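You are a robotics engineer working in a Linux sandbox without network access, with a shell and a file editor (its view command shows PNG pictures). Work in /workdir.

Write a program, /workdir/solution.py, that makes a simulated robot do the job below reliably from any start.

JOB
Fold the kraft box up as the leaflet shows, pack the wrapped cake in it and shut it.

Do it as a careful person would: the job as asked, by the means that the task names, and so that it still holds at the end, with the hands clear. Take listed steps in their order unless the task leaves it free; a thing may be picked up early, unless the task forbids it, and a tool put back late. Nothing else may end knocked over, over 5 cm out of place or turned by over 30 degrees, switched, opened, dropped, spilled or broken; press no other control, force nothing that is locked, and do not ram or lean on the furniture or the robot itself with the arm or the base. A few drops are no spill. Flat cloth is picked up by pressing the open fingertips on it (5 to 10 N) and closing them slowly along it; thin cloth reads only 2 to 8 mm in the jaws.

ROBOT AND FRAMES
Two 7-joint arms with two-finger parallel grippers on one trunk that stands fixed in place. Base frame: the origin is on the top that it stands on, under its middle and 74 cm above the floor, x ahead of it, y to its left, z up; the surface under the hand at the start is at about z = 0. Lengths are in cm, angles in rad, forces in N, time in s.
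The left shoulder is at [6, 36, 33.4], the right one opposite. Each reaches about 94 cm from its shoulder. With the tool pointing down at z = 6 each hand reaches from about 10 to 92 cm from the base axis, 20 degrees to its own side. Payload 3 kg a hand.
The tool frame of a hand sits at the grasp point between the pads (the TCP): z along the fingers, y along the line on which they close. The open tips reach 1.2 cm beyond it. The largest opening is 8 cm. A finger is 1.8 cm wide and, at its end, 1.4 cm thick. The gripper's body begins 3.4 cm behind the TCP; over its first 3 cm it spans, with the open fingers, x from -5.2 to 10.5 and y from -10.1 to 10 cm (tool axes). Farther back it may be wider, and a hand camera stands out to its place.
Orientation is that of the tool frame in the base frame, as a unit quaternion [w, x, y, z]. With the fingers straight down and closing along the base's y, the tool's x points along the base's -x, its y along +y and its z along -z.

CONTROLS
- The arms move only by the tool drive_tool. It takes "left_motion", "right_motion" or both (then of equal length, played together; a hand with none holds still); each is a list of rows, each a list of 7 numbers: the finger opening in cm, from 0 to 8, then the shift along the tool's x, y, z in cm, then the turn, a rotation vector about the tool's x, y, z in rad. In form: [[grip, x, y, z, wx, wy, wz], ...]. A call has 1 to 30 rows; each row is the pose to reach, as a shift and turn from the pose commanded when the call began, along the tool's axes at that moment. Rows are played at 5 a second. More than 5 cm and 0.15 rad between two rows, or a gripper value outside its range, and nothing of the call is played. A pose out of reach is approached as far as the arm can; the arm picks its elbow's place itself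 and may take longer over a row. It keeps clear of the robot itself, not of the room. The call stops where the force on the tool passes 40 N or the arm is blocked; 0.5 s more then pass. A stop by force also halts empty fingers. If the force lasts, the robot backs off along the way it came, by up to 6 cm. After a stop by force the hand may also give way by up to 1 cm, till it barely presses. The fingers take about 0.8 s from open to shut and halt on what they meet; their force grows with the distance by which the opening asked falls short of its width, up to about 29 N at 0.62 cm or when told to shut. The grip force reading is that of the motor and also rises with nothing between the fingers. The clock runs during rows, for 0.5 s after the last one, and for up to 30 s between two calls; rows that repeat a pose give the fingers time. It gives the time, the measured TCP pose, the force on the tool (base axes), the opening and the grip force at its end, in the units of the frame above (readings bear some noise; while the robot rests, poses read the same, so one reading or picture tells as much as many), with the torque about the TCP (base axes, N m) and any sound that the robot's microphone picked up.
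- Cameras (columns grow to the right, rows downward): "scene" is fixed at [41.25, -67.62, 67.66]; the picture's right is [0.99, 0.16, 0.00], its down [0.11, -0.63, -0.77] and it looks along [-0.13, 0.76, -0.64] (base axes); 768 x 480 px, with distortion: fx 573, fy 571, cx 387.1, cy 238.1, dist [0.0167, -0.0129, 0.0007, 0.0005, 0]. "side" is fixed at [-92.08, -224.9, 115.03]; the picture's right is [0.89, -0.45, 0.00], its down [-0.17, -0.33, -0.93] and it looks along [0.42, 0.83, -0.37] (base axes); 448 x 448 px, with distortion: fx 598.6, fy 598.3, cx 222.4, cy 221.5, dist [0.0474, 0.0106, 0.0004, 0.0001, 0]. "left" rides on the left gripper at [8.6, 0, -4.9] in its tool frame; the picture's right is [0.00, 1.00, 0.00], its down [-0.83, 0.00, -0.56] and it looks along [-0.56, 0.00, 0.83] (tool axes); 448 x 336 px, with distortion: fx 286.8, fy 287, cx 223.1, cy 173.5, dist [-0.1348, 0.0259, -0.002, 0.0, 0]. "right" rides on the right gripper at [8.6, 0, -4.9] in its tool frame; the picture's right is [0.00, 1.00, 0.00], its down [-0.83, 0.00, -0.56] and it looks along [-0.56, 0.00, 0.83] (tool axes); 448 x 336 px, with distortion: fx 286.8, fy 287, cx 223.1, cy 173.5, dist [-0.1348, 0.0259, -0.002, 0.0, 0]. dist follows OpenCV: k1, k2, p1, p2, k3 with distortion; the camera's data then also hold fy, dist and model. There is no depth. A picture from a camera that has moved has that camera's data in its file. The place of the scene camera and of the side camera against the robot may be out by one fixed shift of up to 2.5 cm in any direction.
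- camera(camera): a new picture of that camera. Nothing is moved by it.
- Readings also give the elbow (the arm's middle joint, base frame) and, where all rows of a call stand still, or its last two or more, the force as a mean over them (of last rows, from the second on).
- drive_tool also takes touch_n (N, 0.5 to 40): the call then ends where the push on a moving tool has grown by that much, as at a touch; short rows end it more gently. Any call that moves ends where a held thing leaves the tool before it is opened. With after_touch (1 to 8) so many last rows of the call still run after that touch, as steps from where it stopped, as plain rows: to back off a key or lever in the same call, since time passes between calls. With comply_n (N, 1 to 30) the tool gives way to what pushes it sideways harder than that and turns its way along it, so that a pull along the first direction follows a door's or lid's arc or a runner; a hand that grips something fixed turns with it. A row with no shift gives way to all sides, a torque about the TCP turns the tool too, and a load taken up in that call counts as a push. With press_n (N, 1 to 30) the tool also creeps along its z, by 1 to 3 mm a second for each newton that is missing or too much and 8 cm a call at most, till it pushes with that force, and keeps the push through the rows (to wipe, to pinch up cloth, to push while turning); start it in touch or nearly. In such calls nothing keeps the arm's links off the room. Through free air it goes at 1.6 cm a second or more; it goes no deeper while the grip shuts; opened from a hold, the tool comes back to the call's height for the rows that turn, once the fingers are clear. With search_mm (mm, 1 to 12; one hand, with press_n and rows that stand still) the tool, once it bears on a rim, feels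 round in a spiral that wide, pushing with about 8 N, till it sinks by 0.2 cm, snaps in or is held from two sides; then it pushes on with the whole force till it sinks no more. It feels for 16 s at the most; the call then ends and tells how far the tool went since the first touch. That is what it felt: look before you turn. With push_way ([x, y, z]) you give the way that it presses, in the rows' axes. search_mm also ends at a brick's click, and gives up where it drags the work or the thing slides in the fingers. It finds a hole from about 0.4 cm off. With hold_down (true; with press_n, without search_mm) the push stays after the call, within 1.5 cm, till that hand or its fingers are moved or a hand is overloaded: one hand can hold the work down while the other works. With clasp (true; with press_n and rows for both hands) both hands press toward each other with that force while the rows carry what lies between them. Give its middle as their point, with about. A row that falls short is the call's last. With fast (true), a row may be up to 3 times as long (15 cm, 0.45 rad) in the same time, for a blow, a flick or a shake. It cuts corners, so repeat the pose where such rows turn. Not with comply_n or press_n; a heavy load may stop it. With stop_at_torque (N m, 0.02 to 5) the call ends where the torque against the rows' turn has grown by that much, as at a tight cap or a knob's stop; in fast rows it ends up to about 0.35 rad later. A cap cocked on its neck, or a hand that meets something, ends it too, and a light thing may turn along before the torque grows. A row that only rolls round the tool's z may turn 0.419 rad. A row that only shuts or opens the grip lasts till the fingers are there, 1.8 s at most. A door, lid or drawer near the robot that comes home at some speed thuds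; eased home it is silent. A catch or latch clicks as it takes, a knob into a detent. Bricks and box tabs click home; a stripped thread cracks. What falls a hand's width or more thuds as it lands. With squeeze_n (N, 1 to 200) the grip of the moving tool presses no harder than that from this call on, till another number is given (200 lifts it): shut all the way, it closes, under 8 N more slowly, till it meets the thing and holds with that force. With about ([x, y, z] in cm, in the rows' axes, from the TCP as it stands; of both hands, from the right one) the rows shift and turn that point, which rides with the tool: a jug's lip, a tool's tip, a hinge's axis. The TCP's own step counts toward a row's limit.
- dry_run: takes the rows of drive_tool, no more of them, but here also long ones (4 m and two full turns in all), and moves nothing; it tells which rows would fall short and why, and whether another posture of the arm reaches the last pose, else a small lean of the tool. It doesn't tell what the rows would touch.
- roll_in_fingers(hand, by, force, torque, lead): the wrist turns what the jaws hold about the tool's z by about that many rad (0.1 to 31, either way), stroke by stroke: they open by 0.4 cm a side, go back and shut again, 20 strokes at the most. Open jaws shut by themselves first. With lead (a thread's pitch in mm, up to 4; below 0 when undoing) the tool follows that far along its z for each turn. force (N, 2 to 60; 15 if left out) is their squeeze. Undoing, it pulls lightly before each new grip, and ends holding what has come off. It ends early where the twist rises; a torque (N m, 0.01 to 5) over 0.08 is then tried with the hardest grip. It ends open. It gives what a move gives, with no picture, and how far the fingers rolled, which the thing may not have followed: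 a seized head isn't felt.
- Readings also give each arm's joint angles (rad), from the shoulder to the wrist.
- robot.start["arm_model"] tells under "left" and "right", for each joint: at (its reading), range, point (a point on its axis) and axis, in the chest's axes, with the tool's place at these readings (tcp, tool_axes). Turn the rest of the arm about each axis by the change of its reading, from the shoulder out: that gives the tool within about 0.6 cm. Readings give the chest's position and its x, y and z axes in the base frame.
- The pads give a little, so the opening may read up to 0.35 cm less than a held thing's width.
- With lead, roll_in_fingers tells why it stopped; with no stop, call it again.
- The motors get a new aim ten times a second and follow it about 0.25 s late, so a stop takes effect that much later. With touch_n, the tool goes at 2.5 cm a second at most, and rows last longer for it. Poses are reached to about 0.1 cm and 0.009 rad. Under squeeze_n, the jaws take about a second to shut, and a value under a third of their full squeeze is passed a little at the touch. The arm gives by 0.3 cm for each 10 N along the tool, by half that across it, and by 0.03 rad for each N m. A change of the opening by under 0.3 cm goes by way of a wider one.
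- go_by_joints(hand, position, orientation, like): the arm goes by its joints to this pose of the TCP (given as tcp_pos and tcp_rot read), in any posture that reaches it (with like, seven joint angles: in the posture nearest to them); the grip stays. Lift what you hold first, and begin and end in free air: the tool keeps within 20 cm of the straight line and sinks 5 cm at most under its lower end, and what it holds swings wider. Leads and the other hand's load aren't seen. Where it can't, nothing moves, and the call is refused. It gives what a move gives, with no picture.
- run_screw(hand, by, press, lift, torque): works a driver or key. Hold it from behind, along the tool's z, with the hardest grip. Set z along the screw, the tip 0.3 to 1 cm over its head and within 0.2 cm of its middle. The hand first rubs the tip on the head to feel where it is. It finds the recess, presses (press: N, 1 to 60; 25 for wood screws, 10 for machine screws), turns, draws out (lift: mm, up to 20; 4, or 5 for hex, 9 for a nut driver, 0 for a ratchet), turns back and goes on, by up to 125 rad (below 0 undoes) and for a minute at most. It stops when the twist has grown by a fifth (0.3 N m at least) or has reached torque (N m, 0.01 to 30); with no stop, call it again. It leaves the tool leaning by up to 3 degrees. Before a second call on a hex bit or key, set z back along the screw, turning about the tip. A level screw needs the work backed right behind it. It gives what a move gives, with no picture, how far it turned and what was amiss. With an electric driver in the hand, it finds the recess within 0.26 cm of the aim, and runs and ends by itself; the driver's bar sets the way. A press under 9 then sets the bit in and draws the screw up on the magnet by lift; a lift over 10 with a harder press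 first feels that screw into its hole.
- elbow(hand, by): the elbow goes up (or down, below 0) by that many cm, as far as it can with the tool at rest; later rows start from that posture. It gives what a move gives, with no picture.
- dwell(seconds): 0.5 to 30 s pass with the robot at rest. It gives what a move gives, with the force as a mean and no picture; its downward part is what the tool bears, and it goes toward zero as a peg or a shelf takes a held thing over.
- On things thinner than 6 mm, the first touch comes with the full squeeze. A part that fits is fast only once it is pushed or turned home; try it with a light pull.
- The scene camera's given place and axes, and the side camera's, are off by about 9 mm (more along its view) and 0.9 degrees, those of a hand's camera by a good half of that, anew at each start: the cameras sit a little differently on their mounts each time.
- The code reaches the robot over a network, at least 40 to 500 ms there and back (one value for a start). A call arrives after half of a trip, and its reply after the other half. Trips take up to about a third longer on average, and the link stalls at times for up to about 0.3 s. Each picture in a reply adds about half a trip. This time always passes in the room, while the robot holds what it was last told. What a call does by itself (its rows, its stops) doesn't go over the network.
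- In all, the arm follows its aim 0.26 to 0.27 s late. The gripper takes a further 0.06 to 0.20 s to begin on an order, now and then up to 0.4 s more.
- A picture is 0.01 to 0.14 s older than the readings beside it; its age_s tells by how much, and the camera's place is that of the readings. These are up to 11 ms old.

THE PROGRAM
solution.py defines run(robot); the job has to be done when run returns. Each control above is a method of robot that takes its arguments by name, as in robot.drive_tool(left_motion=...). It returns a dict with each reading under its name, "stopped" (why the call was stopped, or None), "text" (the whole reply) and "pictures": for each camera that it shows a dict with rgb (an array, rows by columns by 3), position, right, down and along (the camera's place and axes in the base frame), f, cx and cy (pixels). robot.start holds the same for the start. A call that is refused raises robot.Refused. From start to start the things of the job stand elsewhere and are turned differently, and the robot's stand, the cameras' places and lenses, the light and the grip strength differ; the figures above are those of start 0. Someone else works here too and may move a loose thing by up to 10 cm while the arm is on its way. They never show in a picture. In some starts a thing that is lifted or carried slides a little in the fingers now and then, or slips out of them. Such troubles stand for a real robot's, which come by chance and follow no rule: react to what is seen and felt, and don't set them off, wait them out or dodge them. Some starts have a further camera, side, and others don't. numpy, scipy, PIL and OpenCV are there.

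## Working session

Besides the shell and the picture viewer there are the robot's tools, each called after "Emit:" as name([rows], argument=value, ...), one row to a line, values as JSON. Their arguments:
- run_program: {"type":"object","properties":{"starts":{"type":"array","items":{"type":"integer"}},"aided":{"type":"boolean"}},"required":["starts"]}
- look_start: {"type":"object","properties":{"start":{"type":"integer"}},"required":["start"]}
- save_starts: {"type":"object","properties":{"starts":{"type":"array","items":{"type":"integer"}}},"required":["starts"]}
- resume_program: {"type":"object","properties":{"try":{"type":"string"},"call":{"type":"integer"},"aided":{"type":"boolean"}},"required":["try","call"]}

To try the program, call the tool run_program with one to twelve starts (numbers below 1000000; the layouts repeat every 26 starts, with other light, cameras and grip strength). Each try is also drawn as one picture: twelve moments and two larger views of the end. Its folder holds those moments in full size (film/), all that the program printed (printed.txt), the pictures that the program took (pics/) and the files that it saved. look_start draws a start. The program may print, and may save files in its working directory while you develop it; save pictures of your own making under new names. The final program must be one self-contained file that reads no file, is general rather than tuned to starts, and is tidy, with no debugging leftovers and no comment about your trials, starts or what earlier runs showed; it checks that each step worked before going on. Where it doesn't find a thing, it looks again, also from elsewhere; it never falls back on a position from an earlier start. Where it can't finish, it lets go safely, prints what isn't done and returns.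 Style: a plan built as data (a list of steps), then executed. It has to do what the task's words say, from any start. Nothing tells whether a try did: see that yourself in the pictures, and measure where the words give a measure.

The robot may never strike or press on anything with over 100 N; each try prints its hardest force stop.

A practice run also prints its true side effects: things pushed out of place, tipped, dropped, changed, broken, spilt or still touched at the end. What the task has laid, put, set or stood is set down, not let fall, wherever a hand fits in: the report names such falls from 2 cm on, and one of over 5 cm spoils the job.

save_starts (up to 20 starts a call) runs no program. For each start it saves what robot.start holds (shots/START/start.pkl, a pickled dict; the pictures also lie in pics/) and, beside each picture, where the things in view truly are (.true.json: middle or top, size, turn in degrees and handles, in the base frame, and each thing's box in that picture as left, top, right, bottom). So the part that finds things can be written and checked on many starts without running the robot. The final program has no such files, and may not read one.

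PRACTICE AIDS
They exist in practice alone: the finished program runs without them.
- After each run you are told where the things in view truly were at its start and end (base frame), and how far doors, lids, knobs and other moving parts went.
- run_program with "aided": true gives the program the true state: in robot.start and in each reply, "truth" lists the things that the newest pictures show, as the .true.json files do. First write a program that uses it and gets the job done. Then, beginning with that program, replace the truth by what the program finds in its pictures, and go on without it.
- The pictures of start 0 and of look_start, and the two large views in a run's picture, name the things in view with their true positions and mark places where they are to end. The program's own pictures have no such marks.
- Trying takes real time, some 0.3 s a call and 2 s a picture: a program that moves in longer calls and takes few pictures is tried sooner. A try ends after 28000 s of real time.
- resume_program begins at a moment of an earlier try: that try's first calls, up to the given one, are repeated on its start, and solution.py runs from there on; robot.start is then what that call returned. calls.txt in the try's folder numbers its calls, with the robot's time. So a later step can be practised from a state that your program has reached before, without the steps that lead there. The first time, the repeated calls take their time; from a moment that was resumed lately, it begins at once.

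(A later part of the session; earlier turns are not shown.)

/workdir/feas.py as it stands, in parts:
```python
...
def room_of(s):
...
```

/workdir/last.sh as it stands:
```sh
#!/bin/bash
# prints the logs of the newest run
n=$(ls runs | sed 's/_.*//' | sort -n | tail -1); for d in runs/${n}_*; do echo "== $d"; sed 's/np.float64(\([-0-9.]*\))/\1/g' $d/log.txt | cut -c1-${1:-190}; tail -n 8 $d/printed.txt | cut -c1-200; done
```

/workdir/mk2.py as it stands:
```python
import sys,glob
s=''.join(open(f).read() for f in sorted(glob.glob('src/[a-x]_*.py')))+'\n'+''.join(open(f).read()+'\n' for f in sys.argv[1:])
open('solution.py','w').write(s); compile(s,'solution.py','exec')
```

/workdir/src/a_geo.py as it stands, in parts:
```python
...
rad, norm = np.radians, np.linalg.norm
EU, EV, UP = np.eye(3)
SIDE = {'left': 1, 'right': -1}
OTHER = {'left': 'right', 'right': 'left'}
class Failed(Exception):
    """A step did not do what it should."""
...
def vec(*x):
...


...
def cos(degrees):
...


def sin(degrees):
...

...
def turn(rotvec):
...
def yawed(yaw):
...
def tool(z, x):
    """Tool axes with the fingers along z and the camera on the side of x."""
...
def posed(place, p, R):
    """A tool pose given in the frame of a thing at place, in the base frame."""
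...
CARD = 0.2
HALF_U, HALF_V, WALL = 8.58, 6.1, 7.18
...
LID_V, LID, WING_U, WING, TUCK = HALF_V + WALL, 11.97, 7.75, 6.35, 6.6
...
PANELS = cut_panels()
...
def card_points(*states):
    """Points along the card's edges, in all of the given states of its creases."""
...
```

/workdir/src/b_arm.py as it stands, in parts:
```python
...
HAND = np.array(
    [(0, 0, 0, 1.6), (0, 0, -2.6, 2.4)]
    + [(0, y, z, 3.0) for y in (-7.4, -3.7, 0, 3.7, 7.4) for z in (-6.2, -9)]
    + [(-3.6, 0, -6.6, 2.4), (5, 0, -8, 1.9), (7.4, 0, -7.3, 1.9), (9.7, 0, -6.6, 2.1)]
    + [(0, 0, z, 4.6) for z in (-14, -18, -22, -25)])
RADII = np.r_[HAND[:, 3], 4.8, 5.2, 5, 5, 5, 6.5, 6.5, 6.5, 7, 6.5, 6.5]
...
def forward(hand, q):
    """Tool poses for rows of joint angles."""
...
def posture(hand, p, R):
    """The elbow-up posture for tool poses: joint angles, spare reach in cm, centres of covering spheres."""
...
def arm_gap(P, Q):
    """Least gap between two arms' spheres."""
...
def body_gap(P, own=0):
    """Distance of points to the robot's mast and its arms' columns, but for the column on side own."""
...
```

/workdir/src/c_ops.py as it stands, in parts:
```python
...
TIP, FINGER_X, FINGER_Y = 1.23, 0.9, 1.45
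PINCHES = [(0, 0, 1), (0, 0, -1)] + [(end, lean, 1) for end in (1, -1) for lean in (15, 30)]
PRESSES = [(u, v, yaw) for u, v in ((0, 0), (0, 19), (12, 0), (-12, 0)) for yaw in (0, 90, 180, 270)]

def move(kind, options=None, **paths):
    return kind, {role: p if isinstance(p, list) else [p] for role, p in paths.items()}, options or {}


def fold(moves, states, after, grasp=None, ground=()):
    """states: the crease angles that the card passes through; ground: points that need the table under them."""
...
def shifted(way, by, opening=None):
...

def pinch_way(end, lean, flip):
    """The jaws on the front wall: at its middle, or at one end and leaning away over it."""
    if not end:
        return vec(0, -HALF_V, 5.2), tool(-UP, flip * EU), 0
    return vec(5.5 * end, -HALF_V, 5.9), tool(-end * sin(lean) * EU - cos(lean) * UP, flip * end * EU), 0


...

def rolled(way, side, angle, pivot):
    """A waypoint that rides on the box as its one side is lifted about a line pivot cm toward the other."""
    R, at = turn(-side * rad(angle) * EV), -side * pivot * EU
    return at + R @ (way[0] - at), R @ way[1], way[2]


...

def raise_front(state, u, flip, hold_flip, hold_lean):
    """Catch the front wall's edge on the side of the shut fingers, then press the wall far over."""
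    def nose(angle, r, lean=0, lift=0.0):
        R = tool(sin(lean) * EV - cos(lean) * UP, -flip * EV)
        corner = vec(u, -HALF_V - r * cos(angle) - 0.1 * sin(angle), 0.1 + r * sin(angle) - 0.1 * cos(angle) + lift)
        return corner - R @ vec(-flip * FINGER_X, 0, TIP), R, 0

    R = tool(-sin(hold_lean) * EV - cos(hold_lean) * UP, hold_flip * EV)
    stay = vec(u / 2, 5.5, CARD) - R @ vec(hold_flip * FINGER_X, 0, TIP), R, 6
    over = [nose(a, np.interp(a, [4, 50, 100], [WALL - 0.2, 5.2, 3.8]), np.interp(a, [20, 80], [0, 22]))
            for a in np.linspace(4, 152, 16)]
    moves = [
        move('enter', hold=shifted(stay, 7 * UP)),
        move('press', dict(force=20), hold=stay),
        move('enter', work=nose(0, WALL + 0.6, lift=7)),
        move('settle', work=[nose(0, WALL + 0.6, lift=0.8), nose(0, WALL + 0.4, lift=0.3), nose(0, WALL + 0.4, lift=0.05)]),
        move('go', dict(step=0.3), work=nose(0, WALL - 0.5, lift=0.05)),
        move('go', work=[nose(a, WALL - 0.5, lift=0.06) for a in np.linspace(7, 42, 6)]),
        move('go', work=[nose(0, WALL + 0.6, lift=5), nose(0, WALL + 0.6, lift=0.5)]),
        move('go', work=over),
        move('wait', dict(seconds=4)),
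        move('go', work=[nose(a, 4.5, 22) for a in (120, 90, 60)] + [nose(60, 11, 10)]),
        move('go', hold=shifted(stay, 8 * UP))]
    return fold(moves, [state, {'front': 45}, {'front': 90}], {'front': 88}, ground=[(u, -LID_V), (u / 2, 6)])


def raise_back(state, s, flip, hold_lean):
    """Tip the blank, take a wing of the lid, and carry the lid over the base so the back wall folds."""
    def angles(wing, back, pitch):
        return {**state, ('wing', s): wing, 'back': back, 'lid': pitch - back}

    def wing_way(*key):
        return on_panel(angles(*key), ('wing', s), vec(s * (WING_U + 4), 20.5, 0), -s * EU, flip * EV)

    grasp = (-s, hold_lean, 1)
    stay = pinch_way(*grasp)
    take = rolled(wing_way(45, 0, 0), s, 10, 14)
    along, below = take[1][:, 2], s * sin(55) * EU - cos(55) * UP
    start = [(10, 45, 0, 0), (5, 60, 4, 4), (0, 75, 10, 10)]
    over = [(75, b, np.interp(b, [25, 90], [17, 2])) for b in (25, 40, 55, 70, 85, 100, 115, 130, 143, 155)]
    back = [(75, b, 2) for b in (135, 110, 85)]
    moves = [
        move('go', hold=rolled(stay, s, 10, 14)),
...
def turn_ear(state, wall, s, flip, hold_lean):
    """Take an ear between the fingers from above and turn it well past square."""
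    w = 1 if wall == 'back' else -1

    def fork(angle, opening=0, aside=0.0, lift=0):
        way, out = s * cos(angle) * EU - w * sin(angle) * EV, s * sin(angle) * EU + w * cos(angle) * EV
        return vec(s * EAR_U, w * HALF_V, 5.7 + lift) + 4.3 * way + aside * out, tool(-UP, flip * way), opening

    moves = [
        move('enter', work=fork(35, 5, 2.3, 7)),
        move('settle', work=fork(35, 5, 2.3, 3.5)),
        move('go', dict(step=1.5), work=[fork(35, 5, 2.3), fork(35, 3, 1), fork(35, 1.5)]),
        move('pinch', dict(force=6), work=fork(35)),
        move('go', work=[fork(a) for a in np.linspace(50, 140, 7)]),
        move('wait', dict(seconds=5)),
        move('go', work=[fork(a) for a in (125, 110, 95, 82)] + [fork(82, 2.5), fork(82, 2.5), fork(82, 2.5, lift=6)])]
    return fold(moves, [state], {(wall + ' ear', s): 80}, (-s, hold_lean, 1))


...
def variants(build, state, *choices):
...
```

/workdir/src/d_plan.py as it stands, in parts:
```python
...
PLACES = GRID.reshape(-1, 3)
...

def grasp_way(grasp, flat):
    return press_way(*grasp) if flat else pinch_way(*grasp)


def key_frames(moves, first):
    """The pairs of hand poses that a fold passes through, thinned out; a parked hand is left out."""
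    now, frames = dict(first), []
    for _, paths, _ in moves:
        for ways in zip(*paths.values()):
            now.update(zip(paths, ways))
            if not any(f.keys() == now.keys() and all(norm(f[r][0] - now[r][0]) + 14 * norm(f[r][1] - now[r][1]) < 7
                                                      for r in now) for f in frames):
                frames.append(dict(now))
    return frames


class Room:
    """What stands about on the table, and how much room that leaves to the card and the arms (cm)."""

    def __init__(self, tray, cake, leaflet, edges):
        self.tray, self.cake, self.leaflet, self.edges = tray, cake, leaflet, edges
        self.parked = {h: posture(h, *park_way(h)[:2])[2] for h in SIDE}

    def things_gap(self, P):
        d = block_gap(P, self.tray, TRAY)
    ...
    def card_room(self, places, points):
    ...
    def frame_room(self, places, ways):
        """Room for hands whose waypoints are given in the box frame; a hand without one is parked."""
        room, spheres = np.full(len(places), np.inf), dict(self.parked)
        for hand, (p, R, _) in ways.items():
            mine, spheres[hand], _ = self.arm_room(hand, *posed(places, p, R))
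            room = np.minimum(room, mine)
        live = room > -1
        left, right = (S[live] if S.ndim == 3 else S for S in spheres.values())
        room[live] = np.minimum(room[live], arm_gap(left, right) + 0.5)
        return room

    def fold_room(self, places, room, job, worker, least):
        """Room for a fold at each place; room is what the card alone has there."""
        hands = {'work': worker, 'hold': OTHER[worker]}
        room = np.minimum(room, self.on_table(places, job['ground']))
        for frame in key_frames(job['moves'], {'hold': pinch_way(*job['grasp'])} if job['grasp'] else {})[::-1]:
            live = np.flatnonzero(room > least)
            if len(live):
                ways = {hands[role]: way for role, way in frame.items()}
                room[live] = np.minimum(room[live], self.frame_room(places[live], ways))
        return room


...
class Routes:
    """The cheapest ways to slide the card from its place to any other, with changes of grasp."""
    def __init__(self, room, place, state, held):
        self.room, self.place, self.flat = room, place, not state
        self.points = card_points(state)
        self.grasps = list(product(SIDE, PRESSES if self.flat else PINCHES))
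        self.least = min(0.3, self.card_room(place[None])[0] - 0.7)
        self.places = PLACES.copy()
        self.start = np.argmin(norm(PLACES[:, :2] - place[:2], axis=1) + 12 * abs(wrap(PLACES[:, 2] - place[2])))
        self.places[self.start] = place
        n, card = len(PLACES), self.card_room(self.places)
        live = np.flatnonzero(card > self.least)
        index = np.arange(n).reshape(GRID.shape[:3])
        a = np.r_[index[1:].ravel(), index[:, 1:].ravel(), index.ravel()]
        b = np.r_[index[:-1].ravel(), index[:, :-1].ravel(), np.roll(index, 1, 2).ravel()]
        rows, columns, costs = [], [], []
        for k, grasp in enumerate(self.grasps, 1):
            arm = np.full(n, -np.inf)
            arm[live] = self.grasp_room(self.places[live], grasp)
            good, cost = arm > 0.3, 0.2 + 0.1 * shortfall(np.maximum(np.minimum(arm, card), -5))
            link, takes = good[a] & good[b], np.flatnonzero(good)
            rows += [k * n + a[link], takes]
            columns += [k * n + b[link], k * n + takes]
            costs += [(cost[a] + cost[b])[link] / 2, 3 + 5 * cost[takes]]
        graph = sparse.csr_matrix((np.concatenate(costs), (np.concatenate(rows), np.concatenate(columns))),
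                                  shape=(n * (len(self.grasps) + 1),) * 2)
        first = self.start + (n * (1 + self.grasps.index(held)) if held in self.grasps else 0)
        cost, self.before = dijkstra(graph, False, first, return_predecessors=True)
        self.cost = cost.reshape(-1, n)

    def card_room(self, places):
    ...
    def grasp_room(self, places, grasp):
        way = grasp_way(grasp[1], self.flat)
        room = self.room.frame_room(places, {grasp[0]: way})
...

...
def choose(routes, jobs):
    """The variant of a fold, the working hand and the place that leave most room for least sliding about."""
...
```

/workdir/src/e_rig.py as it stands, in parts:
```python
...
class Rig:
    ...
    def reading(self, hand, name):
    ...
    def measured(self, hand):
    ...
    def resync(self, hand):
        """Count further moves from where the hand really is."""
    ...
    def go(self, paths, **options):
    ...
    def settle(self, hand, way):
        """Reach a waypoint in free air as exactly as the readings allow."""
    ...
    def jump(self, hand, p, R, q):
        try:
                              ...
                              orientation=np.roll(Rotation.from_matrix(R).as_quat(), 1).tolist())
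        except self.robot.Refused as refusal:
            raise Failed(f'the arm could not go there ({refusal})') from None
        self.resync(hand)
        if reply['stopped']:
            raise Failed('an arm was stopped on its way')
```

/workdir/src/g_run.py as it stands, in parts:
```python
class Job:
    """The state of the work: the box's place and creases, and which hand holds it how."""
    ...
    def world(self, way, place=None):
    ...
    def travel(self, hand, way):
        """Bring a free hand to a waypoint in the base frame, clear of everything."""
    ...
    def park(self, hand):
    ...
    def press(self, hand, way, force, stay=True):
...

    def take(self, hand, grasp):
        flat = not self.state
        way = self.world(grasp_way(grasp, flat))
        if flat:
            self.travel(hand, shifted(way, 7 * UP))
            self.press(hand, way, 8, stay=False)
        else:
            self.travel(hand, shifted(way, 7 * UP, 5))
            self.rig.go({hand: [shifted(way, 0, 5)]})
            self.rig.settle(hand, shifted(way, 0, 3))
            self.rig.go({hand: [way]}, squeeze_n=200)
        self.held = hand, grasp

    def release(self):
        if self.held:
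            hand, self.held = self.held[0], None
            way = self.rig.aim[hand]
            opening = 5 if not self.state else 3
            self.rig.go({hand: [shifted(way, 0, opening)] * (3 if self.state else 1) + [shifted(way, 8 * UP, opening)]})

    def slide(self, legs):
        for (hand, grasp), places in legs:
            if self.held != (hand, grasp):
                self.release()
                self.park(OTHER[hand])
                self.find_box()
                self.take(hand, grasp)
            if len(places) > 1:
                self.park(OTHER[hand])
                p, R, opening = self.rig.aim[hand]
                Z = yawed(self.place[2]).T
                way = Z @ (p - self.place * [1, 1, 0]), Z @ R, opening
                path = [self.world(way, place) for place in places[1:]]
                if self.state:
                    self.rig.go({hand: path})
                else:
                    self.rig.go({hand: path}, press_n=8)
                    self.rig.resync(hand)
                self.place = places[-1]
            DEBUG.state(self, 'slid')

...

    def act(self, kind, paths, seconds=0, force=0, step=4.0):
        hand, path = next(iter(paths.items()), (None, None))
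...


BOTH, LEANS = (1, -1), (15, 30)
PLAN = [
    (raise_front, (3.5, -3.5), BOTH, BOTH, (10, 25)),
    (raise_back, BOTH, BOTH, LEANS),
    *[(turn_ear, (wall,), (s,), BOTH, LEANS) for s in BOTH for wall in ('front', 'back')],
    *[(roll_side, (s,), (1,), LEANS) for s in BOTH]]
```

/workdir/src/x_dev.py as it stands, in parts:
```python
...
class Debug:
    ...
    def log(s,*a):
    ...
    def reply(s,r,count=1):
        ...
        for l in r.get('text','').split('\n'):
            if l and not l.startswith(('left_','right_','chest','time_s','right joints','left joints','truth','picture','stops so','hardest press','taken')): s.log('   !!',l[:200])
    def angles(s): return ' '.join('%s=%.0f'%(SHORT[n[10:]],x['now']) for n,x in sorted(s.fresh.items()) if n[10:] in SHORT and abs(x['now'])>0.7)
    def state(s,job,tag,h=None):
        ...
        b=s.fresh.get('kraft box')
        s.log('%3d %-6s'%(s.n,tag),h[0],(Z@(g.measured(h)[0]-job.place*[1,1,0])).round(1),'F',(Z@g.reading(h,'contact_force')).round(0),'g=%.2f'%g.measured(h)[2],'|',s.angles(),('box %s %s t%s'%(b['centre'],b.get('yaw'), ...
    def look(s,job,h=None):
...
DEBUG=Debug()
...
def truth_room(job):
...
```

```bash
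cd /workdir && python3 - <<'E'
import re
s=open('src/c_ops.py').read()
a=s.index("PINCHES = "); b=s.index("def move(")
s=s[:a]+'''PINCHES = {'front': [(0, 0, 1), (0, 0, -1)] + [(end, lean, 1) for end in (1, -1) for lean in (15, 30)],
           **{('wing', s): [(end, lean, 1) for end in (1, -1) for lean in (0, 25)] for s in (1, -1)}}
PRESSES = [(u, v, yaw) for u, v in ((0, 0), (0, 19), (0, -9.5)) for yaw in (0, 90, 180, 270)]


'''+s[b:]
a=s.index("def pinch_way("); b=s.index("def rolled(")
s=s[:a]+'''def pinch_way(flap, end, lean, flip):
    """The jaws on an upright flap: at its middle, or toward one end and leaning away over it."""
    if flap != 'front':
        return vec(flap[1] * WING_U, 20.5, 4.8), tool(-end * sin(lean) * EV - cos(lean) * UP, end * EV), 0
    if not end:
        return vec(0, -HALF_V, 5.2), tool(-UP, flip * EU), 0
    return vec(5.5 * end, -HALF_V, 5.9), tool(-end * sin(lean) * EU - cos(lean) * UP, flip * end * EU), 0


def press_way(u, v, yaw):
    """An edge of the shut fingers on the flat card."""
    R = tool(-UP, vec(cos(yaw), sin(yaw), 0)) @ turn(rad(15) * EU)
    return vec(u, v, CARD) - R @ vec(0, FINGER_Y, TIP), R, 0


'''+s[b:]
a=s.index("def raise_front("); b=s.index("def raise_back(")
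s=s[:a]+'''def fold_flap(state, flap, along, goal, flip, hold_turn, hold_flip, hold_lean):
    """Catch a flap's edge on the side of the shut fingers, then press the flap over, while its parent is held down."""
    def nose(angle, r, lean=0, lift=0.0):
        R = tool(-sin(lean) * way - cos(lean) * UP, flip * way)
        corner = foot + (r * cos(angle) + 0.1 * sin(angle)) * way + (0.1 + r * sin(angle) - 0.1 * cos(angle) + lift) * UP
        return corner - R @ vec(-flip * FINGER_X, 0, TIP), R, 0

    _, crease, way, _ = PANELS[flap]
    foot = crease + along * abs(np.cross(way, UP))
    length, depth = (WALL, 11.4) if flap == 'front' else (WING, 14.5)
    away = turn(rad(hold_turn) * UP) @ -way
    R = tool(-sin(hold_lean) * away - cos(hold_lean) * UP, hold_flip * away)
    stay = foot - depth * way + CARD * UP - R @ vec(hold_flip * FINGER_X, 0, TIP), R, 3
    moves = [move('enter', hold=shifted(stay, 7 * UP)), move('press', dict(force=20), hold=stay)]
    now = state.get(flap, 0)
    if now < 10:
        moves += [
            move('enter', work=nose(0, length + 0.6, lift=7)),
            move('settle', work=[nose(0, length + 0.5, lift=0.6), nose(0, length + 0.4, lift=0.06)]),
            move('go', dict(step=0.3), work=nose(0, length - 0.5, lift=0.06)),
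            move('go', work=[nose(a, length - 0.5, lift=0.06) for a in np.linspace(7, 42, 6)]),
            move('go', work=nose(0, length + 1.5, 10, lift=5))]
    else:
        moves += [move('enter', work=nose(0, length + 1.5, 22, lift=10))]
    first = max(now - 25, 9)
    over = [nose(a, np.interp(a, [9, 50, 100], [length - 0.6, length - 2, 3.8]), 22) for a in np.linspace(first, goal, 14)]
    moves += [
        move('go', work=[nose(first, length + 1.2, 22), *over]),
        move('wait', dict(seconds=4)),
        move('go', work=[nose(a, 4.5, 22) for a in np.linspace(goal - 20, goal / 2 - 15, 4)] + [nose(goal / 2 - 5, 11, 10)]),
        move('go', hold=shifted(stay, 8 * UP))]
    ground = [(foot + 3 * way)[:2], (foot - (depth + 1) * way)[:2]]
    return fold(moves, [state, {**state, flap: 45}, {**state, flap: 90}], {flap: round(0.62 * (goal - 10))}, ground=ground)


'''+s[b:]
s=s.replace("grasp = (-s, hold_lean, 1)","grasp = ('front', -s, hold_lean, 1)").replace("80}, (-s, hold_lean, 1))","80}, ('front', -s, hold_lean, 1))")
open('src/c_ops.py','w').write(s)

s=open('src/d_plan.py').read()
s=s.replace('''def grasp_way(grasp, flat):
    return press_way(*grasp) if flat else pinch_way(*grasp)
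''','''def grasp_way(grasp):
    return press_way(*grasp) if grasp in PRESSES else pinch_way(*grasp)


def grasps_in(state):
    """The ways to hold the box: by its best upright flap, else by pressing on it."""
    for flap, ways in PINCHES.items():
        if state.get(flap, 0) > 35:
            return [(flap, *way) for way in ways]
    return PRESSES
''')
a=s.index("        self.room, self.place, self.flat = "); b=s.index("        rows, columns, costs")
s=s[:a]+'''        self.room, self.place, self.flat = room, place, grasps_in(state) == PRESSES
        self.points = card_points(state)
        self.grasps = list(product(SIDE, grasps_in(state)))
        self.least = min(0.3, self.card_room(place[None])[0] - 0.7)
        steps = np.arange(-4, 41, 2.0) + place[0] % 2, np.arange(-31, 31, 2.0) + (place[1] + 1) % 2
        grid = np.stack(np.meshgrid(*steps, place[2] + rad(np.arange(0, 10 if self.flat else 360, 10)), indexing='ij'), -1)
        self.places = grid.reshape(-1, 3)
        self.start = np.argmin(norm(self.places - place, axis=1))
        self.places[self.start] = place
        n, card = len(self.places), self.card_room(self.places)
        live = np.flatnonzero(card > self.least)
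        index = np.arange(n).reshape(grid.shape[:3])
        a = np.r_[index[1:].ravel(), index[:, 1:].ravel(), index.ravel()]
        b = np.r_[index[:-1].ravel(), index[:, :-1].ravel(), np.roll(index, 1, 2).ravel()]
'''+s[b:]
s=s.replace("grasp_way(grasp[1], self.flat)","grasp_way(grasp[1])").replace("len(PLACES)","len(self.places)")
a=s.index("GRID = "); b=s.index("AMPLE")
s=s[:a]+s[b:]
open('src/d_plan.py','w').write(s)
E
cat > feas1.py <<'E'
exec(open('feas.py').read().split("F2=")[0])
F2=(1,-1)
for s in map(int,sys.argv[1:]) if sys.argv[1:] else range(26):
    room,place=room_of(s); r=Routes(room,place,{},None); out=[]
    for fl,al,goal in ((('front',),(3.5,-3.5),152),(('front',),(3.5,-3.5),90),((('wing',1),('wing',-1)),(20.5,),120)):
        ch=[fl,al,(goal,),F2,(0,60,-60),F2,(10,25)]; jobs=variants(fold_flap,{},*ch); t=time.time()
        try:
            job,w,legs,pl_,spare=choose(r,jobs); k=list(product(*ch))[[id(j) for j in jobs].index(id(job))]
            out.append('%.1f@%s %s%s'%(spare,(pl_-place)[:2].round(),w[0],k[3:]))
        except Failed: out.append('NONE')
    print(s,np.degrees(place[2]).round(),' | '.join(out),'%.1fs'%(time.time()-t),flush=True)
E
time python3 feas1.py
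```

```text
0 -93.0 -0.5@[ 4. -2.] r(-1, 60, 1, 25) | -0.5@[ 4. -2.] r(-1, 0, 1, 25) | 1.1@[2. 2.] r(1, 0, 1, 25) 0.8s
1 -99.0 NONE | NONE | 2.3@[-4.  0.] l(1, 60, 1, 25) 1.1s
2 115.0 0.4@[12.  4.] r(1, 0, -1, 10) | 0.4@[12.  4.] r(1, 0, -1, 10) | NONE 0.3s
3 -97.0 NONE | NONE | 0.5@[ 0. 10.] r(1, 0, 1, 10) 0.9s
4 62.0 NONE | NONE | NONE 0.4s
5 72.0 2.1@[ 8. -4.] r(1, 60, -1, 25) | 2.1@[ 8. -4.] r(1, 60, -1, 25) | NONE 0.5s
6 60.0 1.2@[  8. -14.] r(1, 60, -1, 25) | 1.2@[  8. -14.] r(1, 60, -1, 25) | NONE 0.8s
7 100.0 NONE | NONE | NONE 0.3s
8 94.0 3.3@[ 2. -8.] r(1, 60, -1, 25) | 3.3@[ 2. -8.] r(1, 60, -1, 25) | NONE 0.5s
9 -59.0 1.2@[14. 22.] r(1, 0, 1, 25) | 1.2@[14. 22.] r(1, 0, 1, 25) | 2.8@[-2. 18.] r(1, -60, 1, 25) 0.8s
10 87.0 0.6@[ 8. 10.] r(1, 0, -1, 10) | 0.6@[ 8. 10.] r(1, 0, -1, 10) | NONE 0.3s
11 98.0 NONE | NONE | NONE 0.3s
12 104.0 2.7@[6. 2.] r(1, 60, -1, 25) | 2.7@[6. 2.] r(1, 60, -1, 25) | NONE 0.5s
13 -96.0 0.7@[14. 32.] r(-1, 60, 1, 25) | 1.6@[28. 38.] r(-1, 60, 1, 25) | 2.9@[22. 40.] l(1, 60, 1, 10) 1.5s
14 -57.0 NONE | NONE | NONE 0.3s
15 88.0 2.0@[  0. -22.] r(1, 60, -1, 25) | 2.0@[  0. -22.] r(1, 60, -1, 25) | NONE 0.5s
16 -79.0 NONE | NONE | 2.3@[0. 0.] r(1, -60, 1, 25) 0.4s
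17 51.0 NONE | NONE | -0.3@[16. -2.] r(1, 60, 1, 10) 0.4s
18 -74.0 NONE | NONE | 2.3@[-2. 12.] r(1, -60, 1, 25) 0.7s
19 56.0 NONE | NONE | NONE 0.4s
20 101.0 3.2@[ 2. -4.] r(1, 60, -1, 25) | 3.2@[ 2. -4.] r(1, 60, -1, 25) | NONE 0.5s
21 -82.0 NONE | NONE | 2.0@[-4. -2.] r(1, -60, 1, 25) 0.7s
22 100.0 2.6@[ 8. -2.] r(1, 60, -1, 25) | 2.6@[ 8. -2.] r(1, 60, -1, 25) | NONE 0.5s
23 109.0 0.4@[10.  6.] r(1, 0, -1, 10) | 0.4@[10.  6.] r(1, 0, -1, 10) | NONE 0.3s
24 -118.0 NONE | NONE | NONE 0.4s
25 113.0 2.3@[ 4. -2.] r(1, 60, 1, 25) | 2.3@[4. 0.] r(1, 60, 1, 25) | NONE 0.5s
real	0m52.803s
user	0m52.051s
sys	0m0.764s
```

```bash
cd /workdir && python3 - <<'E'
s=open('src/g_run.py').read()
a=s.index("    def take(self"); b=s.index("    def act(")
s=s[:a]+'''    def take(self, hand, grasp):
        way = self.world(grasp_way(grasp))
        if grasp in PRESSES:
            self.travel(hand, shifted(way, 7 * UP))
            self.press(hand, way, 7, stay=False)
        else:
            out = yawed(self.place[2]) @ PANELS[grasp[0]][2] * 5 * cos(self.state[grasp[0]])
            self.travel(hand, shifted(way, out + 7 * UP, 5))
            self.rig.go({hand: [shifted(way, out, 5)]})
            self.rig.settle(hand, shifted(way, 0, 3))
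            self.rig.go({hand: [way]}, squeeze_n=200)
        self.held = hand, grasp

    def release(self):
        if self.held:
            (hand, grasp), self.held = self.held, None
            way = self.rig.aim[hand]
            if grasp not in PRESSES:
                way = shifted(way, 0, 4)
                self.rig.go({hand: [way]})
            self.rig.go({hand: [shifted(way, 8 * UP)]})

    def slide(self, legs):
        for (hand, grasp), places in legs:
            if self.held != (hand, grasp):
                self.release()
                self.park(OTHER[hand])
                self.find_box()
                self.take(hand, grasp)
            if len(places) > 1:
                self.park(OTHER[hand])
                p, R, opening = self.rig.aim[hand]
                Z = yawed(self.place[2]).T
                way = Z @ (p - self.place * [1, 1, 0]), Z @ R, opening
                if grasp in PRESSES:
                    path = [self.world(way, self.place + 1.15 * (place - self.place)) for place in places[1:]]
                    self.rig.go({hand: path}, step=0.8, press_n=7, push_way=(R.T @ -UP).tolist())
                    self.rig.resync(hand)
                else:
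                    self.rig.go({hand: [self.world(way, place) for place in places[1:]]})
                self.place = places[-1]
            DEBUG.state(self, 'slid')
            if grasp in PRESSES:
                self.release()
                return

    # ---- folds

    def perform(self, build, *choices):
        jobs = variants(build, self.state, *choices)
        for _ in range(5):
            job, worker, legs, _, spare = choose(Routes(self.room, self.place, self.state, self.held), jobs)
            DEBUG.log('==', build.__name__, worker, list(product(*choices))[[id(j) for j in jobs].index(id(job))], 'spare %.1f' % spare,
                      [(g, (p[-1] * [1, 1, 57.3]).round()) for g, p in legs])
            self.slide(legs)
            if not job['grasp']:
                self.release()
            self.find_box()
            if not any(len(places) > 1 for _, places in legs):
                break
        if not job['grasp']:
            for hand in SIDE:
                self.park(hand)
        hands = {'work': worker, 'hold': OTHER[worker]}
        for kind, paths, options in job['moves']:
            paths = {hands[role]: [self.world(way) for way in path] for role, path in paths.items()}
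            self.act(kind, paths, **options)
            DEBUG.state(self, kind, worker)
        self.state = {**self.state, **job['after']}
        DEBUG.look(self)

'''+s[b:]
s=s.replace("(raise_front, (3.5, -3.5), BOTH, BOTH, (10, 25)),","(fold_flap, ('front',), (3.5, -3.5), (152,), BOTH, (0, 60, -60), BOTH, (10, 25)),")
open('src/g_run.py','w').write(s)
s=open('src/e_rig.py').read()
s=s.replace('''        except self.robot.Refused as refusal:
            raise Failed(f'the arm could not go there ({refusal})') from None
''','''        except self.robot.Refused:
            DEBUG.log('   jump refused')
            run = np.linspace(self.reading(hand, 'joint angles'), q, 12)[1:-1]
            return self.go({hand: [(*pose, self.aim[hand][2]) for pose in (*zip(*forward(hand, run)), (p, R))]})
''')
open('src/e_rig.py','w').write(s)
E
cat > t_a.py <<'E'
Job.find_box=truth_find_box
def run(robot):
    DEBUG.reply(robot.start,0); job=Job(robot); job.room=truth_room(job); job.find_box()
    try:
        for step in PLAN[:3]:
            job.perform(*step)
            pickle.dump((job.place,job.state,job.held,job.rig.aim,job.room.__dict__),open('ck_%d.pkl'%DEBUG.n,'wb'))
    except Failed as e: DEBUG.log('FAILED',e); DEBUG.look(job)
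E
python3 mk2.py t_a.py
```

```text
(no output)
```

Emit:
run_program(starts=[8], aided=true)

```text
start 8: the program ran to its end; ended at 54 s after 29 calls; force stops 1, the hardest at 42 N; side effects: kraft is still touched; kraft front is still touched; picture: runs/034_start8/film.png
truly, at the start (base frame, cm): kraft box middle [18.6, 23.5, 0.1], turned 94.0 degrees; wrapped cake middle [8.6, 69.0, 2.7], turned -117.0 degrees; kraft box inside top [18.2, 23.5, 0.2], turned 94.0 degrees; cake tray middle [8.6, 69.0, 0.6], turned -117.0 degrees; kraft box left front ear middle [29.0, 13.2, 0.1], turned to -0.0 degrees (shut 90.0, open 0.0); kraft box front wall middle [28.3, 24.3, 0.1], turned to 0.0 degrees (shut 90.0, open 0.0); yellow t-shirt middle [0.0, 99.3, 1.1]; kraft box left wall top middle [19.9, 7.6, 0.1], turned to 0.0 degrees (shut 90.0, open 0.0); kraft box left inner wall middle [20.1, 3.8, 0.1], turned to 0.0 degrees (shut 90.0, open 0.0); kraft box left outer wall middle [19.6, 11.4, 0.1], turned to -0.0 degrees (shut 90.0, open 0.0); red t-shirt middle [21.0, 99.3, 1.1]; kraft box right front ear middle [27.3, 35.3, 0.1], turned to -0.0 degrees (shut 90.0, open 0.0)
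truly, at the end (base frame, cm): kraft box middle [18.2, 15.7, 0.1], turned 88.0 degrees; wrapped cake middle [8.6, 69.0, 2.7], turned -117.0 degrees; kraft box inside top [17.8, 15.7, 0.2], turned 88.0 degrees; kraft box front wall middle [24.9, 15.5, 3.7], turned to 79.6 degrees (shut 90.0, open 0.0); kraft box left front ear middle [24.7, 4.4, 3.5], turned to -3.6 degrees (shut 90.0, open 0.0); kraft box back wall middle [8.5, 16.0, 0.1], turned to 0.3 degrees (shut 90.0, open 0.0); kraft box left outer wall middle [17.8, 3.5, 0.1], turned to 0.0 degrees (shut 90.0, open 0.0); kraft box left back ear middle [8.3, 4.9, 0.1], turned to 0.1 degrees (shut 90.0, open 0.0); kraft box left wall top middle [17.7, -0.3, 0.1], turned to -0.0 degrees (shut 90.0, open 0.0); kraft box right front ear middle [25.2, 26.5, 3.6], turned to 0.1 degrees (shut 90.0, open 0.0); kraft box right outer wall middle [18.6, 27.9, 0.1], turned to 0.0 degrees (shut 90.0, open 0.0); kraft box right back ear middle [9.0, 27.1, 0.1], turned to 0.1 degrees (shut 90.0, open 0.0); kraft box left inner wall middle [17.5, -4.1, 0.1], turned to -0.0 degrees (shut 90.0, open 0.0); kraft box lid middle [-1.1, 16.3, 0.1], turned to -0.0 degrees (shut 90.0, open 0.0); kraft box left lid wing middle [-1.5, 5.8, 0.1], turned to 0.0 degrees (shut 90.0, open 0.0); kraft box right lid wing middle [-0.8, 26.8, 0.1], turned to 0.0 degrees (shut 90.0, open 0.0)
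truly, parts that move: kraft box left front ear turns from 90 (shut) to 0 (open) degrees: -0 at the start, -3.6 to 0.1 on the way, -3.6 at the end; kraft box front wall turns from 90 (shut) to 0 (open) degrees: 0 at the start, 0 to 80.4 on the way, 79.6 at the end; kraft box left wall top turns from 90 (shut) to 0 (open) degrees: 0 at the start, 0 to 0 on the way, -0 at the end; kraft box left inner wall turns from 90 (shut) to 0 (open) degrees: 0 at the start, 0 to 0 on the way, -0 at the end; kraft box left outer wall turns from 90 (shut) to 0 (open) degrees: -0 at the start, -0 to -0 on the way, 0 at the end; kraft box right front ear turns from 90 (shut) to 0 (open) degrees: -0 at the start, -0 to 0.1 on the way, 0.1 at the end; kraft box right outer wall turns from 90 (shut) to 0 (open) degrees: 0 at the start, 0 to 0 on the way, 0 at the end; kraft box back wall turns from 90 (shut) to 0 (open) degrees: -0 at the start, -0 to 0.3 on the way, 0.3 at the end
```

```bash
cd /workdir; ./last.sh
```

```text
== runs/034_start8
   find_box [18.6 23.5 94. ] None
== fold_flap right ('front', -3.5, 152, 1, 60, -1, 25) spare 3.3 [(('left', (0, -9.5, 0)), array([21., 16., 94.]))]
   travel right stops 0 score 17.2
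   find_box [18.6 23.5 94. ] [18.6 23.5 94. ]
   travel left stops 0 score 4.5
   !! stopped in row 6 (left hand): the force on the tool changed by as much as was asked; the commanded pose now lies on the row's line, as far along as the tool got
  7 slid   l [-1.1 -8.6  1.7] F [ 2. -0.  2.] g=0.00 |  box [20.8, 15.6, 0.1] 88.0 t0 t=16
   find_box [20.8 15.6 87.9] [20.6 15.5 94. ]
== fold_flap right ('front', -3.5, 152, 1, 60, -1, 25) spare 2.4 []
   find_box [20.8 15.6 87.9] [20.8 15.6 87.9]
   travel left stops 0 score 5.2
   travel left stops 0 score 3.3
 12 enter  r [-63.1 -13.6  36. ] F [ 0. -0. -0.] g=8.00 |  box [20.8, 15.6, 0.1] 88.0 t0 t=26
   !! stopped in row 6 (left hand): the force on the tool changed by as much as was asked; the commanded pose now lies on the row's line, as far along as the tool got
 15 press  r [-63.1 -13.6  36. ] F [-0.  1.  1.] g=8.00 |  box [20.7, 15.6, 0.1] 88.0 t0 t=30
   travel right stops 0 score 3.7
 18 enter  r [ -3.5 -14.8   8.2] F [1. 1. 1.] g=0.00 |  box [20.7, 15.6, 0.1] 88.0 t0 t=35
 24 settle r [ -3.5 -14.5   1.3] F [-1.  0. -0.] g=0.00 |  box [20.7, 15.6, 0.1] 88.0 t0 t=44
 25 go     r [ -3.6 -14.    1.3] F [-0. -9.  0.] g=0.00 |  box [20.6, 15.5, 0.1] 88.0 t0 t=45
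 26 go     r [ -3.5 -12.3   5.9] F [-2. -6.  4.] g=0.00 | F=40 box [20.6, 15.6, 0.1] 88.0 t0 t=47
 27 go     r [ -3.4 -16.    6.2] F [-0.  0.  2.] g=0.00 | F=14 box [20.6, 15.6, 0.1] 88.0 t0 t=48
   !! stopped in row 16 (right hand): the force on the tool passed its limit at 42 N (the readings are from after the stop); the commanded pose is now the measured one
FAILED a hand was stopped on its way
  ALL F=80 lfe=-4
```

View /workdir/runs/034_start8/film.png

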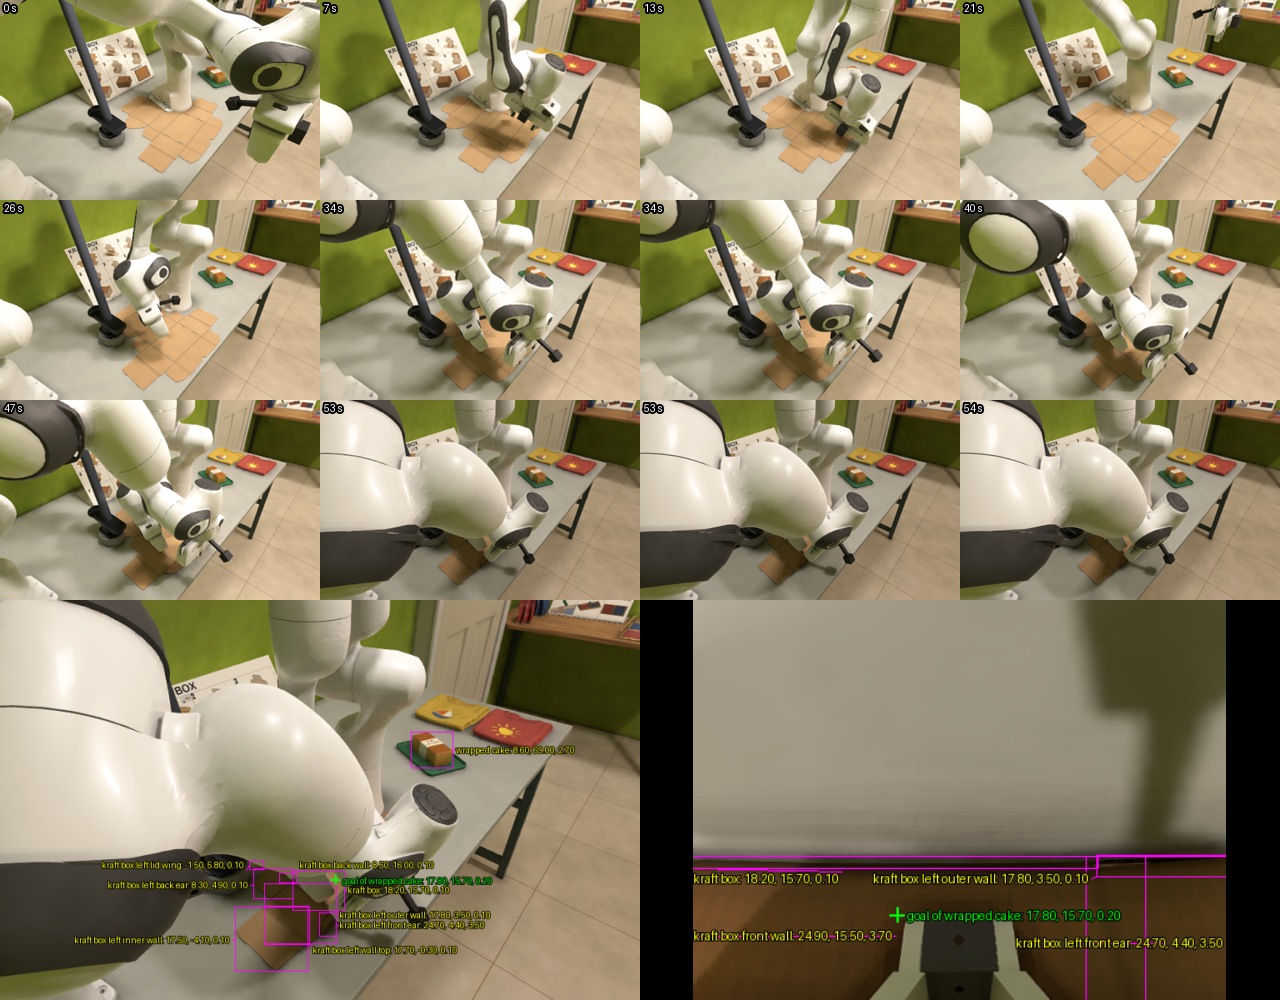

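```bash
cd /workdir && cat kin.py; cat > t3.py <<'E'
exec(open('feas.py').read().split("F2=")[0])
np.set_printoptions(precision=2,suppress=True,linewidth=200)
room,place=room_of(8); place=vec(20.8,15.6,rad(87.9))
j=fold_flap({},'front',-3.5,152,1,60,-1,25)
hold=j['moves'][1][1]['hold'][0]; ql,sl,SL=posture('left',*posed(place,*hold[:2])); print(ql,sl)
for k,p,o in j['moves'][2:]:
    for w in p.get('work',[]):
        q,sp,S=posture('right',*posed(place,*w[:2]))
        d=norm(S[:,None]-SL[None],axis=-1)-RADII[:,None]-RADII; i=np.unravel_index(d.argmin(),d.shape)
        print(k,w[0],q,'%.1f gap %.1f'%(sp,d.min()),int(i[0]),int(i[1]),'body %.1f'%(body_gap(S,-1)-RADII)[:-2].min())
print(len(HAND))
E
python3 t3.py
```

```text
JP=A([[0,0,33.4],[0,0,33.4],[0,0,65.0],[8.25,0,65.0],[0,0,103.4],[0,0,103.4],[-8.8,0,114.1]])
QLO=A([-2.862,-1.728,-2.862,0.105,-2.862,-0.576,-3.648]); QHI=A([2.862,1.728,2.862,3.037,2.862,3.124,2.077])
SIDE={'left':1,'right':-1}
def frames(h,q):
    """world rotation and origin of each link (origin = joint point), and the TCP"""
    s=SIDE[h]; R=np.eye(3); p=A([6,36.*s,33.4]); out=[]; prev=JP[0]
    for i in range(7):
        p=p+R@(JP[i]-prev); prev=JP[i]
        if i%2: c,n=np.cos(q[i]),np.sin(q[i]); R=R@A([[c,0,n],[0,1,0],[-n,0,c]]); ax=R[:,1]
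        else: c,n=np.cos(q[i]),-s*np.sin(q[i]); R=R@A([[c,-n,0],[n,c,0],[0,0,1]]); ax=-s*R[:,2]
        out.append((p,R,ax))
    return out,p+10*R[:,2],R
def jac(h,q):
    F,p,R=frames(h,q); ax=A([f[2] for f in F]); o=A([f[0] for f in F])
    return np.r_[np.cross(ax,p-o).T,30*ax.T],p,R
def ik(h,p,R,q0,home=None,n=60,gain=0.3):
    q=A(q0,float)
    for k in range(n):
        J,pp,RR=jac(h,q); e=np.r_[p-pp,30*logR(R@RR.T)]; ne=np.linalg.norm(e)
        if ne>10: e*=10/ne
        Ji=J.T@np.linalg.inv(J@J.T+0.5*np.eye(6)); dq=Ji@e
        if home is not None and k<n-8: dq+=gain*(np.eye(7)-Ji@J)@(home-q)
        elif ne<0.005: break
        q=np.clip(q+dq,QLO,QHI)
    return q,ne
def seed(h,p,R):
    s=SIDE[h]; w=p-20.7*R[:,2]; a=np.arctan2(w[1]-36*s,w[0]-6); yaw=np.arctan2(-R[1,0]+0,-R[0,0])
    yaw=np.arctan2(-R[0,1],R[1,1]) if abs(R[2,1])<0.5 else yaw
    q7=(-s*(a-yaw)+0.785+np.pi)%(2*np.pi)-np.pi-0.785
    return A([-s*a,0,0,2.5,0,0.7,np.clip(q7,QLO[6],QHI[6])])
def caps(h,q):
    F,p,R=frames(h,q); T=lambda *x:p+R@A(x); w=F[4][0]; R5=F[4][1]
    return dict(axis=(T(0,0,-13),T(0,0,-25),4.4),palm=(T(0,-8,-6),T(0,8,-6),3.0),l6=(T(0,0,-20.7),w,4.7),
      fork=(w+R5@[0,-8,0],w+R5@[0,-7,-12],5.),fore=(w+R5@[0,0,-22],F[3][0],6.5),cam=(T(4,0,-8),T(9.8,0,-6.6),1.9),box=(T(-3.6,0,-6.2),T(-3.6,0,-8),2.2),fing=(T(0,0,0),T(0,0,-4),1.7),upper=(F[0][0],F[2][0],6.5))
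def segd(a,b,c,d):
    u=b-a;v=d-c;w=a-c; uu,uv,vv,uw,vw=u@u,u@v,v@v,u@w,v@w; D=uu*vv-uv*uv
    s=np.clip((uv*vw-vv*uw)/D,0,1) if D>1e-9 else 0.; t=np.clip((uv*s+vw)/vv,0,1); s=np.clip((uv*t-uw)/uu,0,1)
    return np.linalg.norm(w+s*u-t*v)
def gap(ql,qr):
    L,R=caps('left',ql),caps('right',qr)
    return min((round(segd(a[0],a[1],c[0],c[1])-a[2]-c[2],1),k,m) for k,a in L.items() for m,c in R.items())
def goto(b,h,p,R):
    q0=seed(h,p,R); q,e=ik(h,A(p,float),R,q0,q0)
    b.got(b.r.go_by_joints(hand=h,position=list(map(float,p)),orientation=R2q(R),like=list(map(float,q)))); b.sync(h)
[ 1.23  0.24  0.    2.86 -0.84  0.46 -0.07] 5.448595362368881
enter [ -3.5  -14.78   8.23] [ 1.02  0.45  0.    2.18 -0.    0.51 -2.09] 6.0 gap 8.3 25 25 body 20.4
settle [ -3.5  -14.68   1.83] [ 1.02  0.6   0.    2.14  0.    0.4  -2.09] 4.4 gap 7.2 12 10 body 20.3
settle [ -3.5  -14.58   1.29] [ 1.02  0.61  0.    2.14  0.    0.39 -2.09] 4.3 gap 7.0 12 10 body 20.2
go [ -3.5  -13.68   1.29] [ 1.03  0.61  0.    2.16 -0.    0.38 -2.07] 4.2 gap 6.2 12 10 body 19.4
go [ -3.5  -13.64   2.1 ] [ 1.03  0.59  0.    2.17  0.    0.39 -2.07] 4.4 gap 6.3 12 10 body 19.4
go [ -3.5  -13.51   2.91] [ 1.04  0.56  0.    2.17 -0.    0.4  -2.07] 4.5 gap 6.3 12 10 body 19.3
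go [ -3.5  -13.27   3.69] [ 1.04  0.54  0.    2.18  0.    0.41 -2.06] 4.7 gap 6.3 12 10 body 19.1
go [ -3.5  -12.95   4.44] [ 1.05  0.52  0.    2.2  -0.    0.43 -2.06] 4.9 gap 6.2 12 10 body 18.8
go [ -3.5  -12.53   5.14] [ 1.05  0.5   0.    2.21 -0.    0.44 -2.05] 5.0 gap 6.1 12 10 body 18.4
go [ -3.5  -12.03   5.79] [ 1.06  0.48  0.    2.22  0.    0.44 -2.04] 5.2 gap 5.9 21 21 body 18.0
go [ -3.5  -15.88   6.06] [ 0.98  0.53  0.    2.07  0.25  0.64 -2.34] 6.0 gap 8.7 25 25 body 23.6
go [ -3.5  -15.69   2.12] [ 0.94  0.67  0.    1.94  0.44  0.8  -2.52] 6.0 gap 9.9 25 25 body 24.8
go [ -3.5  -13.91   1.83] [ 0.96  0.66  0.    1.98  0.47  0.78 -2.52] 6.0 gap 8.8 25 25 body 23.2
go [ -3.5  -13.26   2.93] [ 0.97  0.63  0.    2.    0.47  0.78 -2.51] 6.0 gap 8.5 25 25 body 22.7
go [ -3.5  -12.44   3.82] [ 0.98  0.6   0.    2.02  0.47  0.78 -2.5 ] 6.0 gap 8.1 25 25 body 21.9
go [ -3.5  -11.51   4.48] [ 1.    0.57  0.    2.05  0.47  0.78 -2.49] 6.0 gap 7.6 12 10 body 21.1
go [ -3.5  -10.54   4.91] [ 1.01  0.55  0.    2.07  0.48  0.78 -2.48] 6.0 gap 7.0 12 10 body 20.3
go [-3.5  -9.59  5.17] [ 1.03  0.54  0.    2.09  0.49  0.77 -2.47] 6.0 gap 6.3 12 10 body 19.4
go [-3.5  -8.65  5.21] [ 1.05  0.53  0.    2.11  0.5   0.76 -2.47] 6.0 gap 5.7 12 10 body 18.6
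go [-3.5  -7.79  5.07] [ 1.06  0.52  0.    2.12  0.51  0.75 -2.47] 6.0 gap 4.8 10 11 body 17.9
go [-3.5  -7.02  4.77] [ 1.08  0.52  0.    2.14  0.53  0.73 -2.47] 6.0 gap 4.0 10 11 body 17.3
go [-3.5  -6.32  4.55] [ 1.09  0.52  0.    2.15  0.54  0.72 -2.47] 6.0 gap 3.3 10 11 body 16.7
go [-3.5  -5.64  4.28] [ 1.1   0.52  0.    2.15  0.55  0.71 -2.47] 6.0 gap 2.6 10 10 body 16.1
go [-3.5  -5.03  3.88] [ 1.11  0.53  0.    2.16  0.56  0.7  -2.47] 6.0 gap 1.9 10 10 body 15.6
go [-3.5  -4.51  3.37] [ 1.12  0.54  0.    2.17  0.57  0.68 -2.47] 6.0 gap 1.3 10 10 body 15.2
go [-3.5  -4.09  2.78] [ 1.13  0.55  0.    2.17  0.59  0.67 -2.48] 6.0 gap 0.8 10 10 body 14.8
go [-3.5  -4.46  4.31] [ 1.12  0.51  0.    2.17  0.56  0.7  -2.46] 6.0 gap 1.5 10 11 body 15.1
go [-3.5  -6.07  5.21] [ 1.09  0.5   0.    2.15  0.53  0.73 -2.46] 6.0 gap 3.1 10 11 body 16.5
go [-3.5  -7.91  5.37] [ 1.06  0.52  0.    2.12  0.51  0.75 -2.46] 6.0 gap 5.0 10 11 body 18.0
go [-3.5  -9.66  4.79] [ 1.03  0.55  0.    2.09  0.49  0.76 -2.48] 6.0 gap 6.2 12 10 body 19.5
go [ -3.5  -10.88  11.52] [ 1.05  0.36  0.    2.19  0.24  0.69 -2.25] 6.0 gap 8.0 12 21 body 19.2
20
```

```bash
cd /workdir && python3 - <<'E'
s=open('src/d_plan.py').read()
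a=s.index("def key_frames"); b=s.index("class Room")
s=s[:a]+'''def key_frames(moves, first):
    """The pairs of hand poses that a fold passes through, the most different first; a parked hand is left out."""
    now, frames = dict(first), []
    for _, paths, _ in moves:
        for ways in zip(*paths.values()):
            now.update(zip(paths, ways))
            frames.append(dict(now))
    marks = np.array([[np.r_[f[r][0], 12 * f[r][1].ravel()] if r in f else np.full(12, 99.0) for r in ('work', 'hold')]
                      for f in frames])
    chosen, far = [], norm(marks - marks[0], axis=-1).max(-1) % 200 + 1e3
    while far.max() > 2.5:
        chosen.append(far.argmax())
        far = np.minimum(far, norm(marks - marks[chosen[-1]], axis=-1).max(-1))
    return [frames[i] for i in chosen]


'''+s[b:]
s=s.replace("else {})[::-1]:","else {}):").replace("arm_gap(left, right) + 0.5","arm_gap(left, right) - 1")
open('src/d_plan.py','w').write(s)
s=open('src/x_dev.py').read()
s=s.replace("'t=%.0f'%g.last['time_s'])","'t=%.0f'%g.last['time_s'],'q3',*['%.2f'%g.reading(k,'joint angles')[2] for k in SIDE],'gap %.1f'%arm_gap(*[posture(k,*g.measured(k)[:2])[2] for k in SIDE]))")
s=s.replace("if l and not l.startswith((","if l and 'as much as was asked' not in l and not l.startswith((")
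open('src/x_dev.py','w').write(s)
E
python3 mk2.py t_a.py
```

```text
(no output)
```

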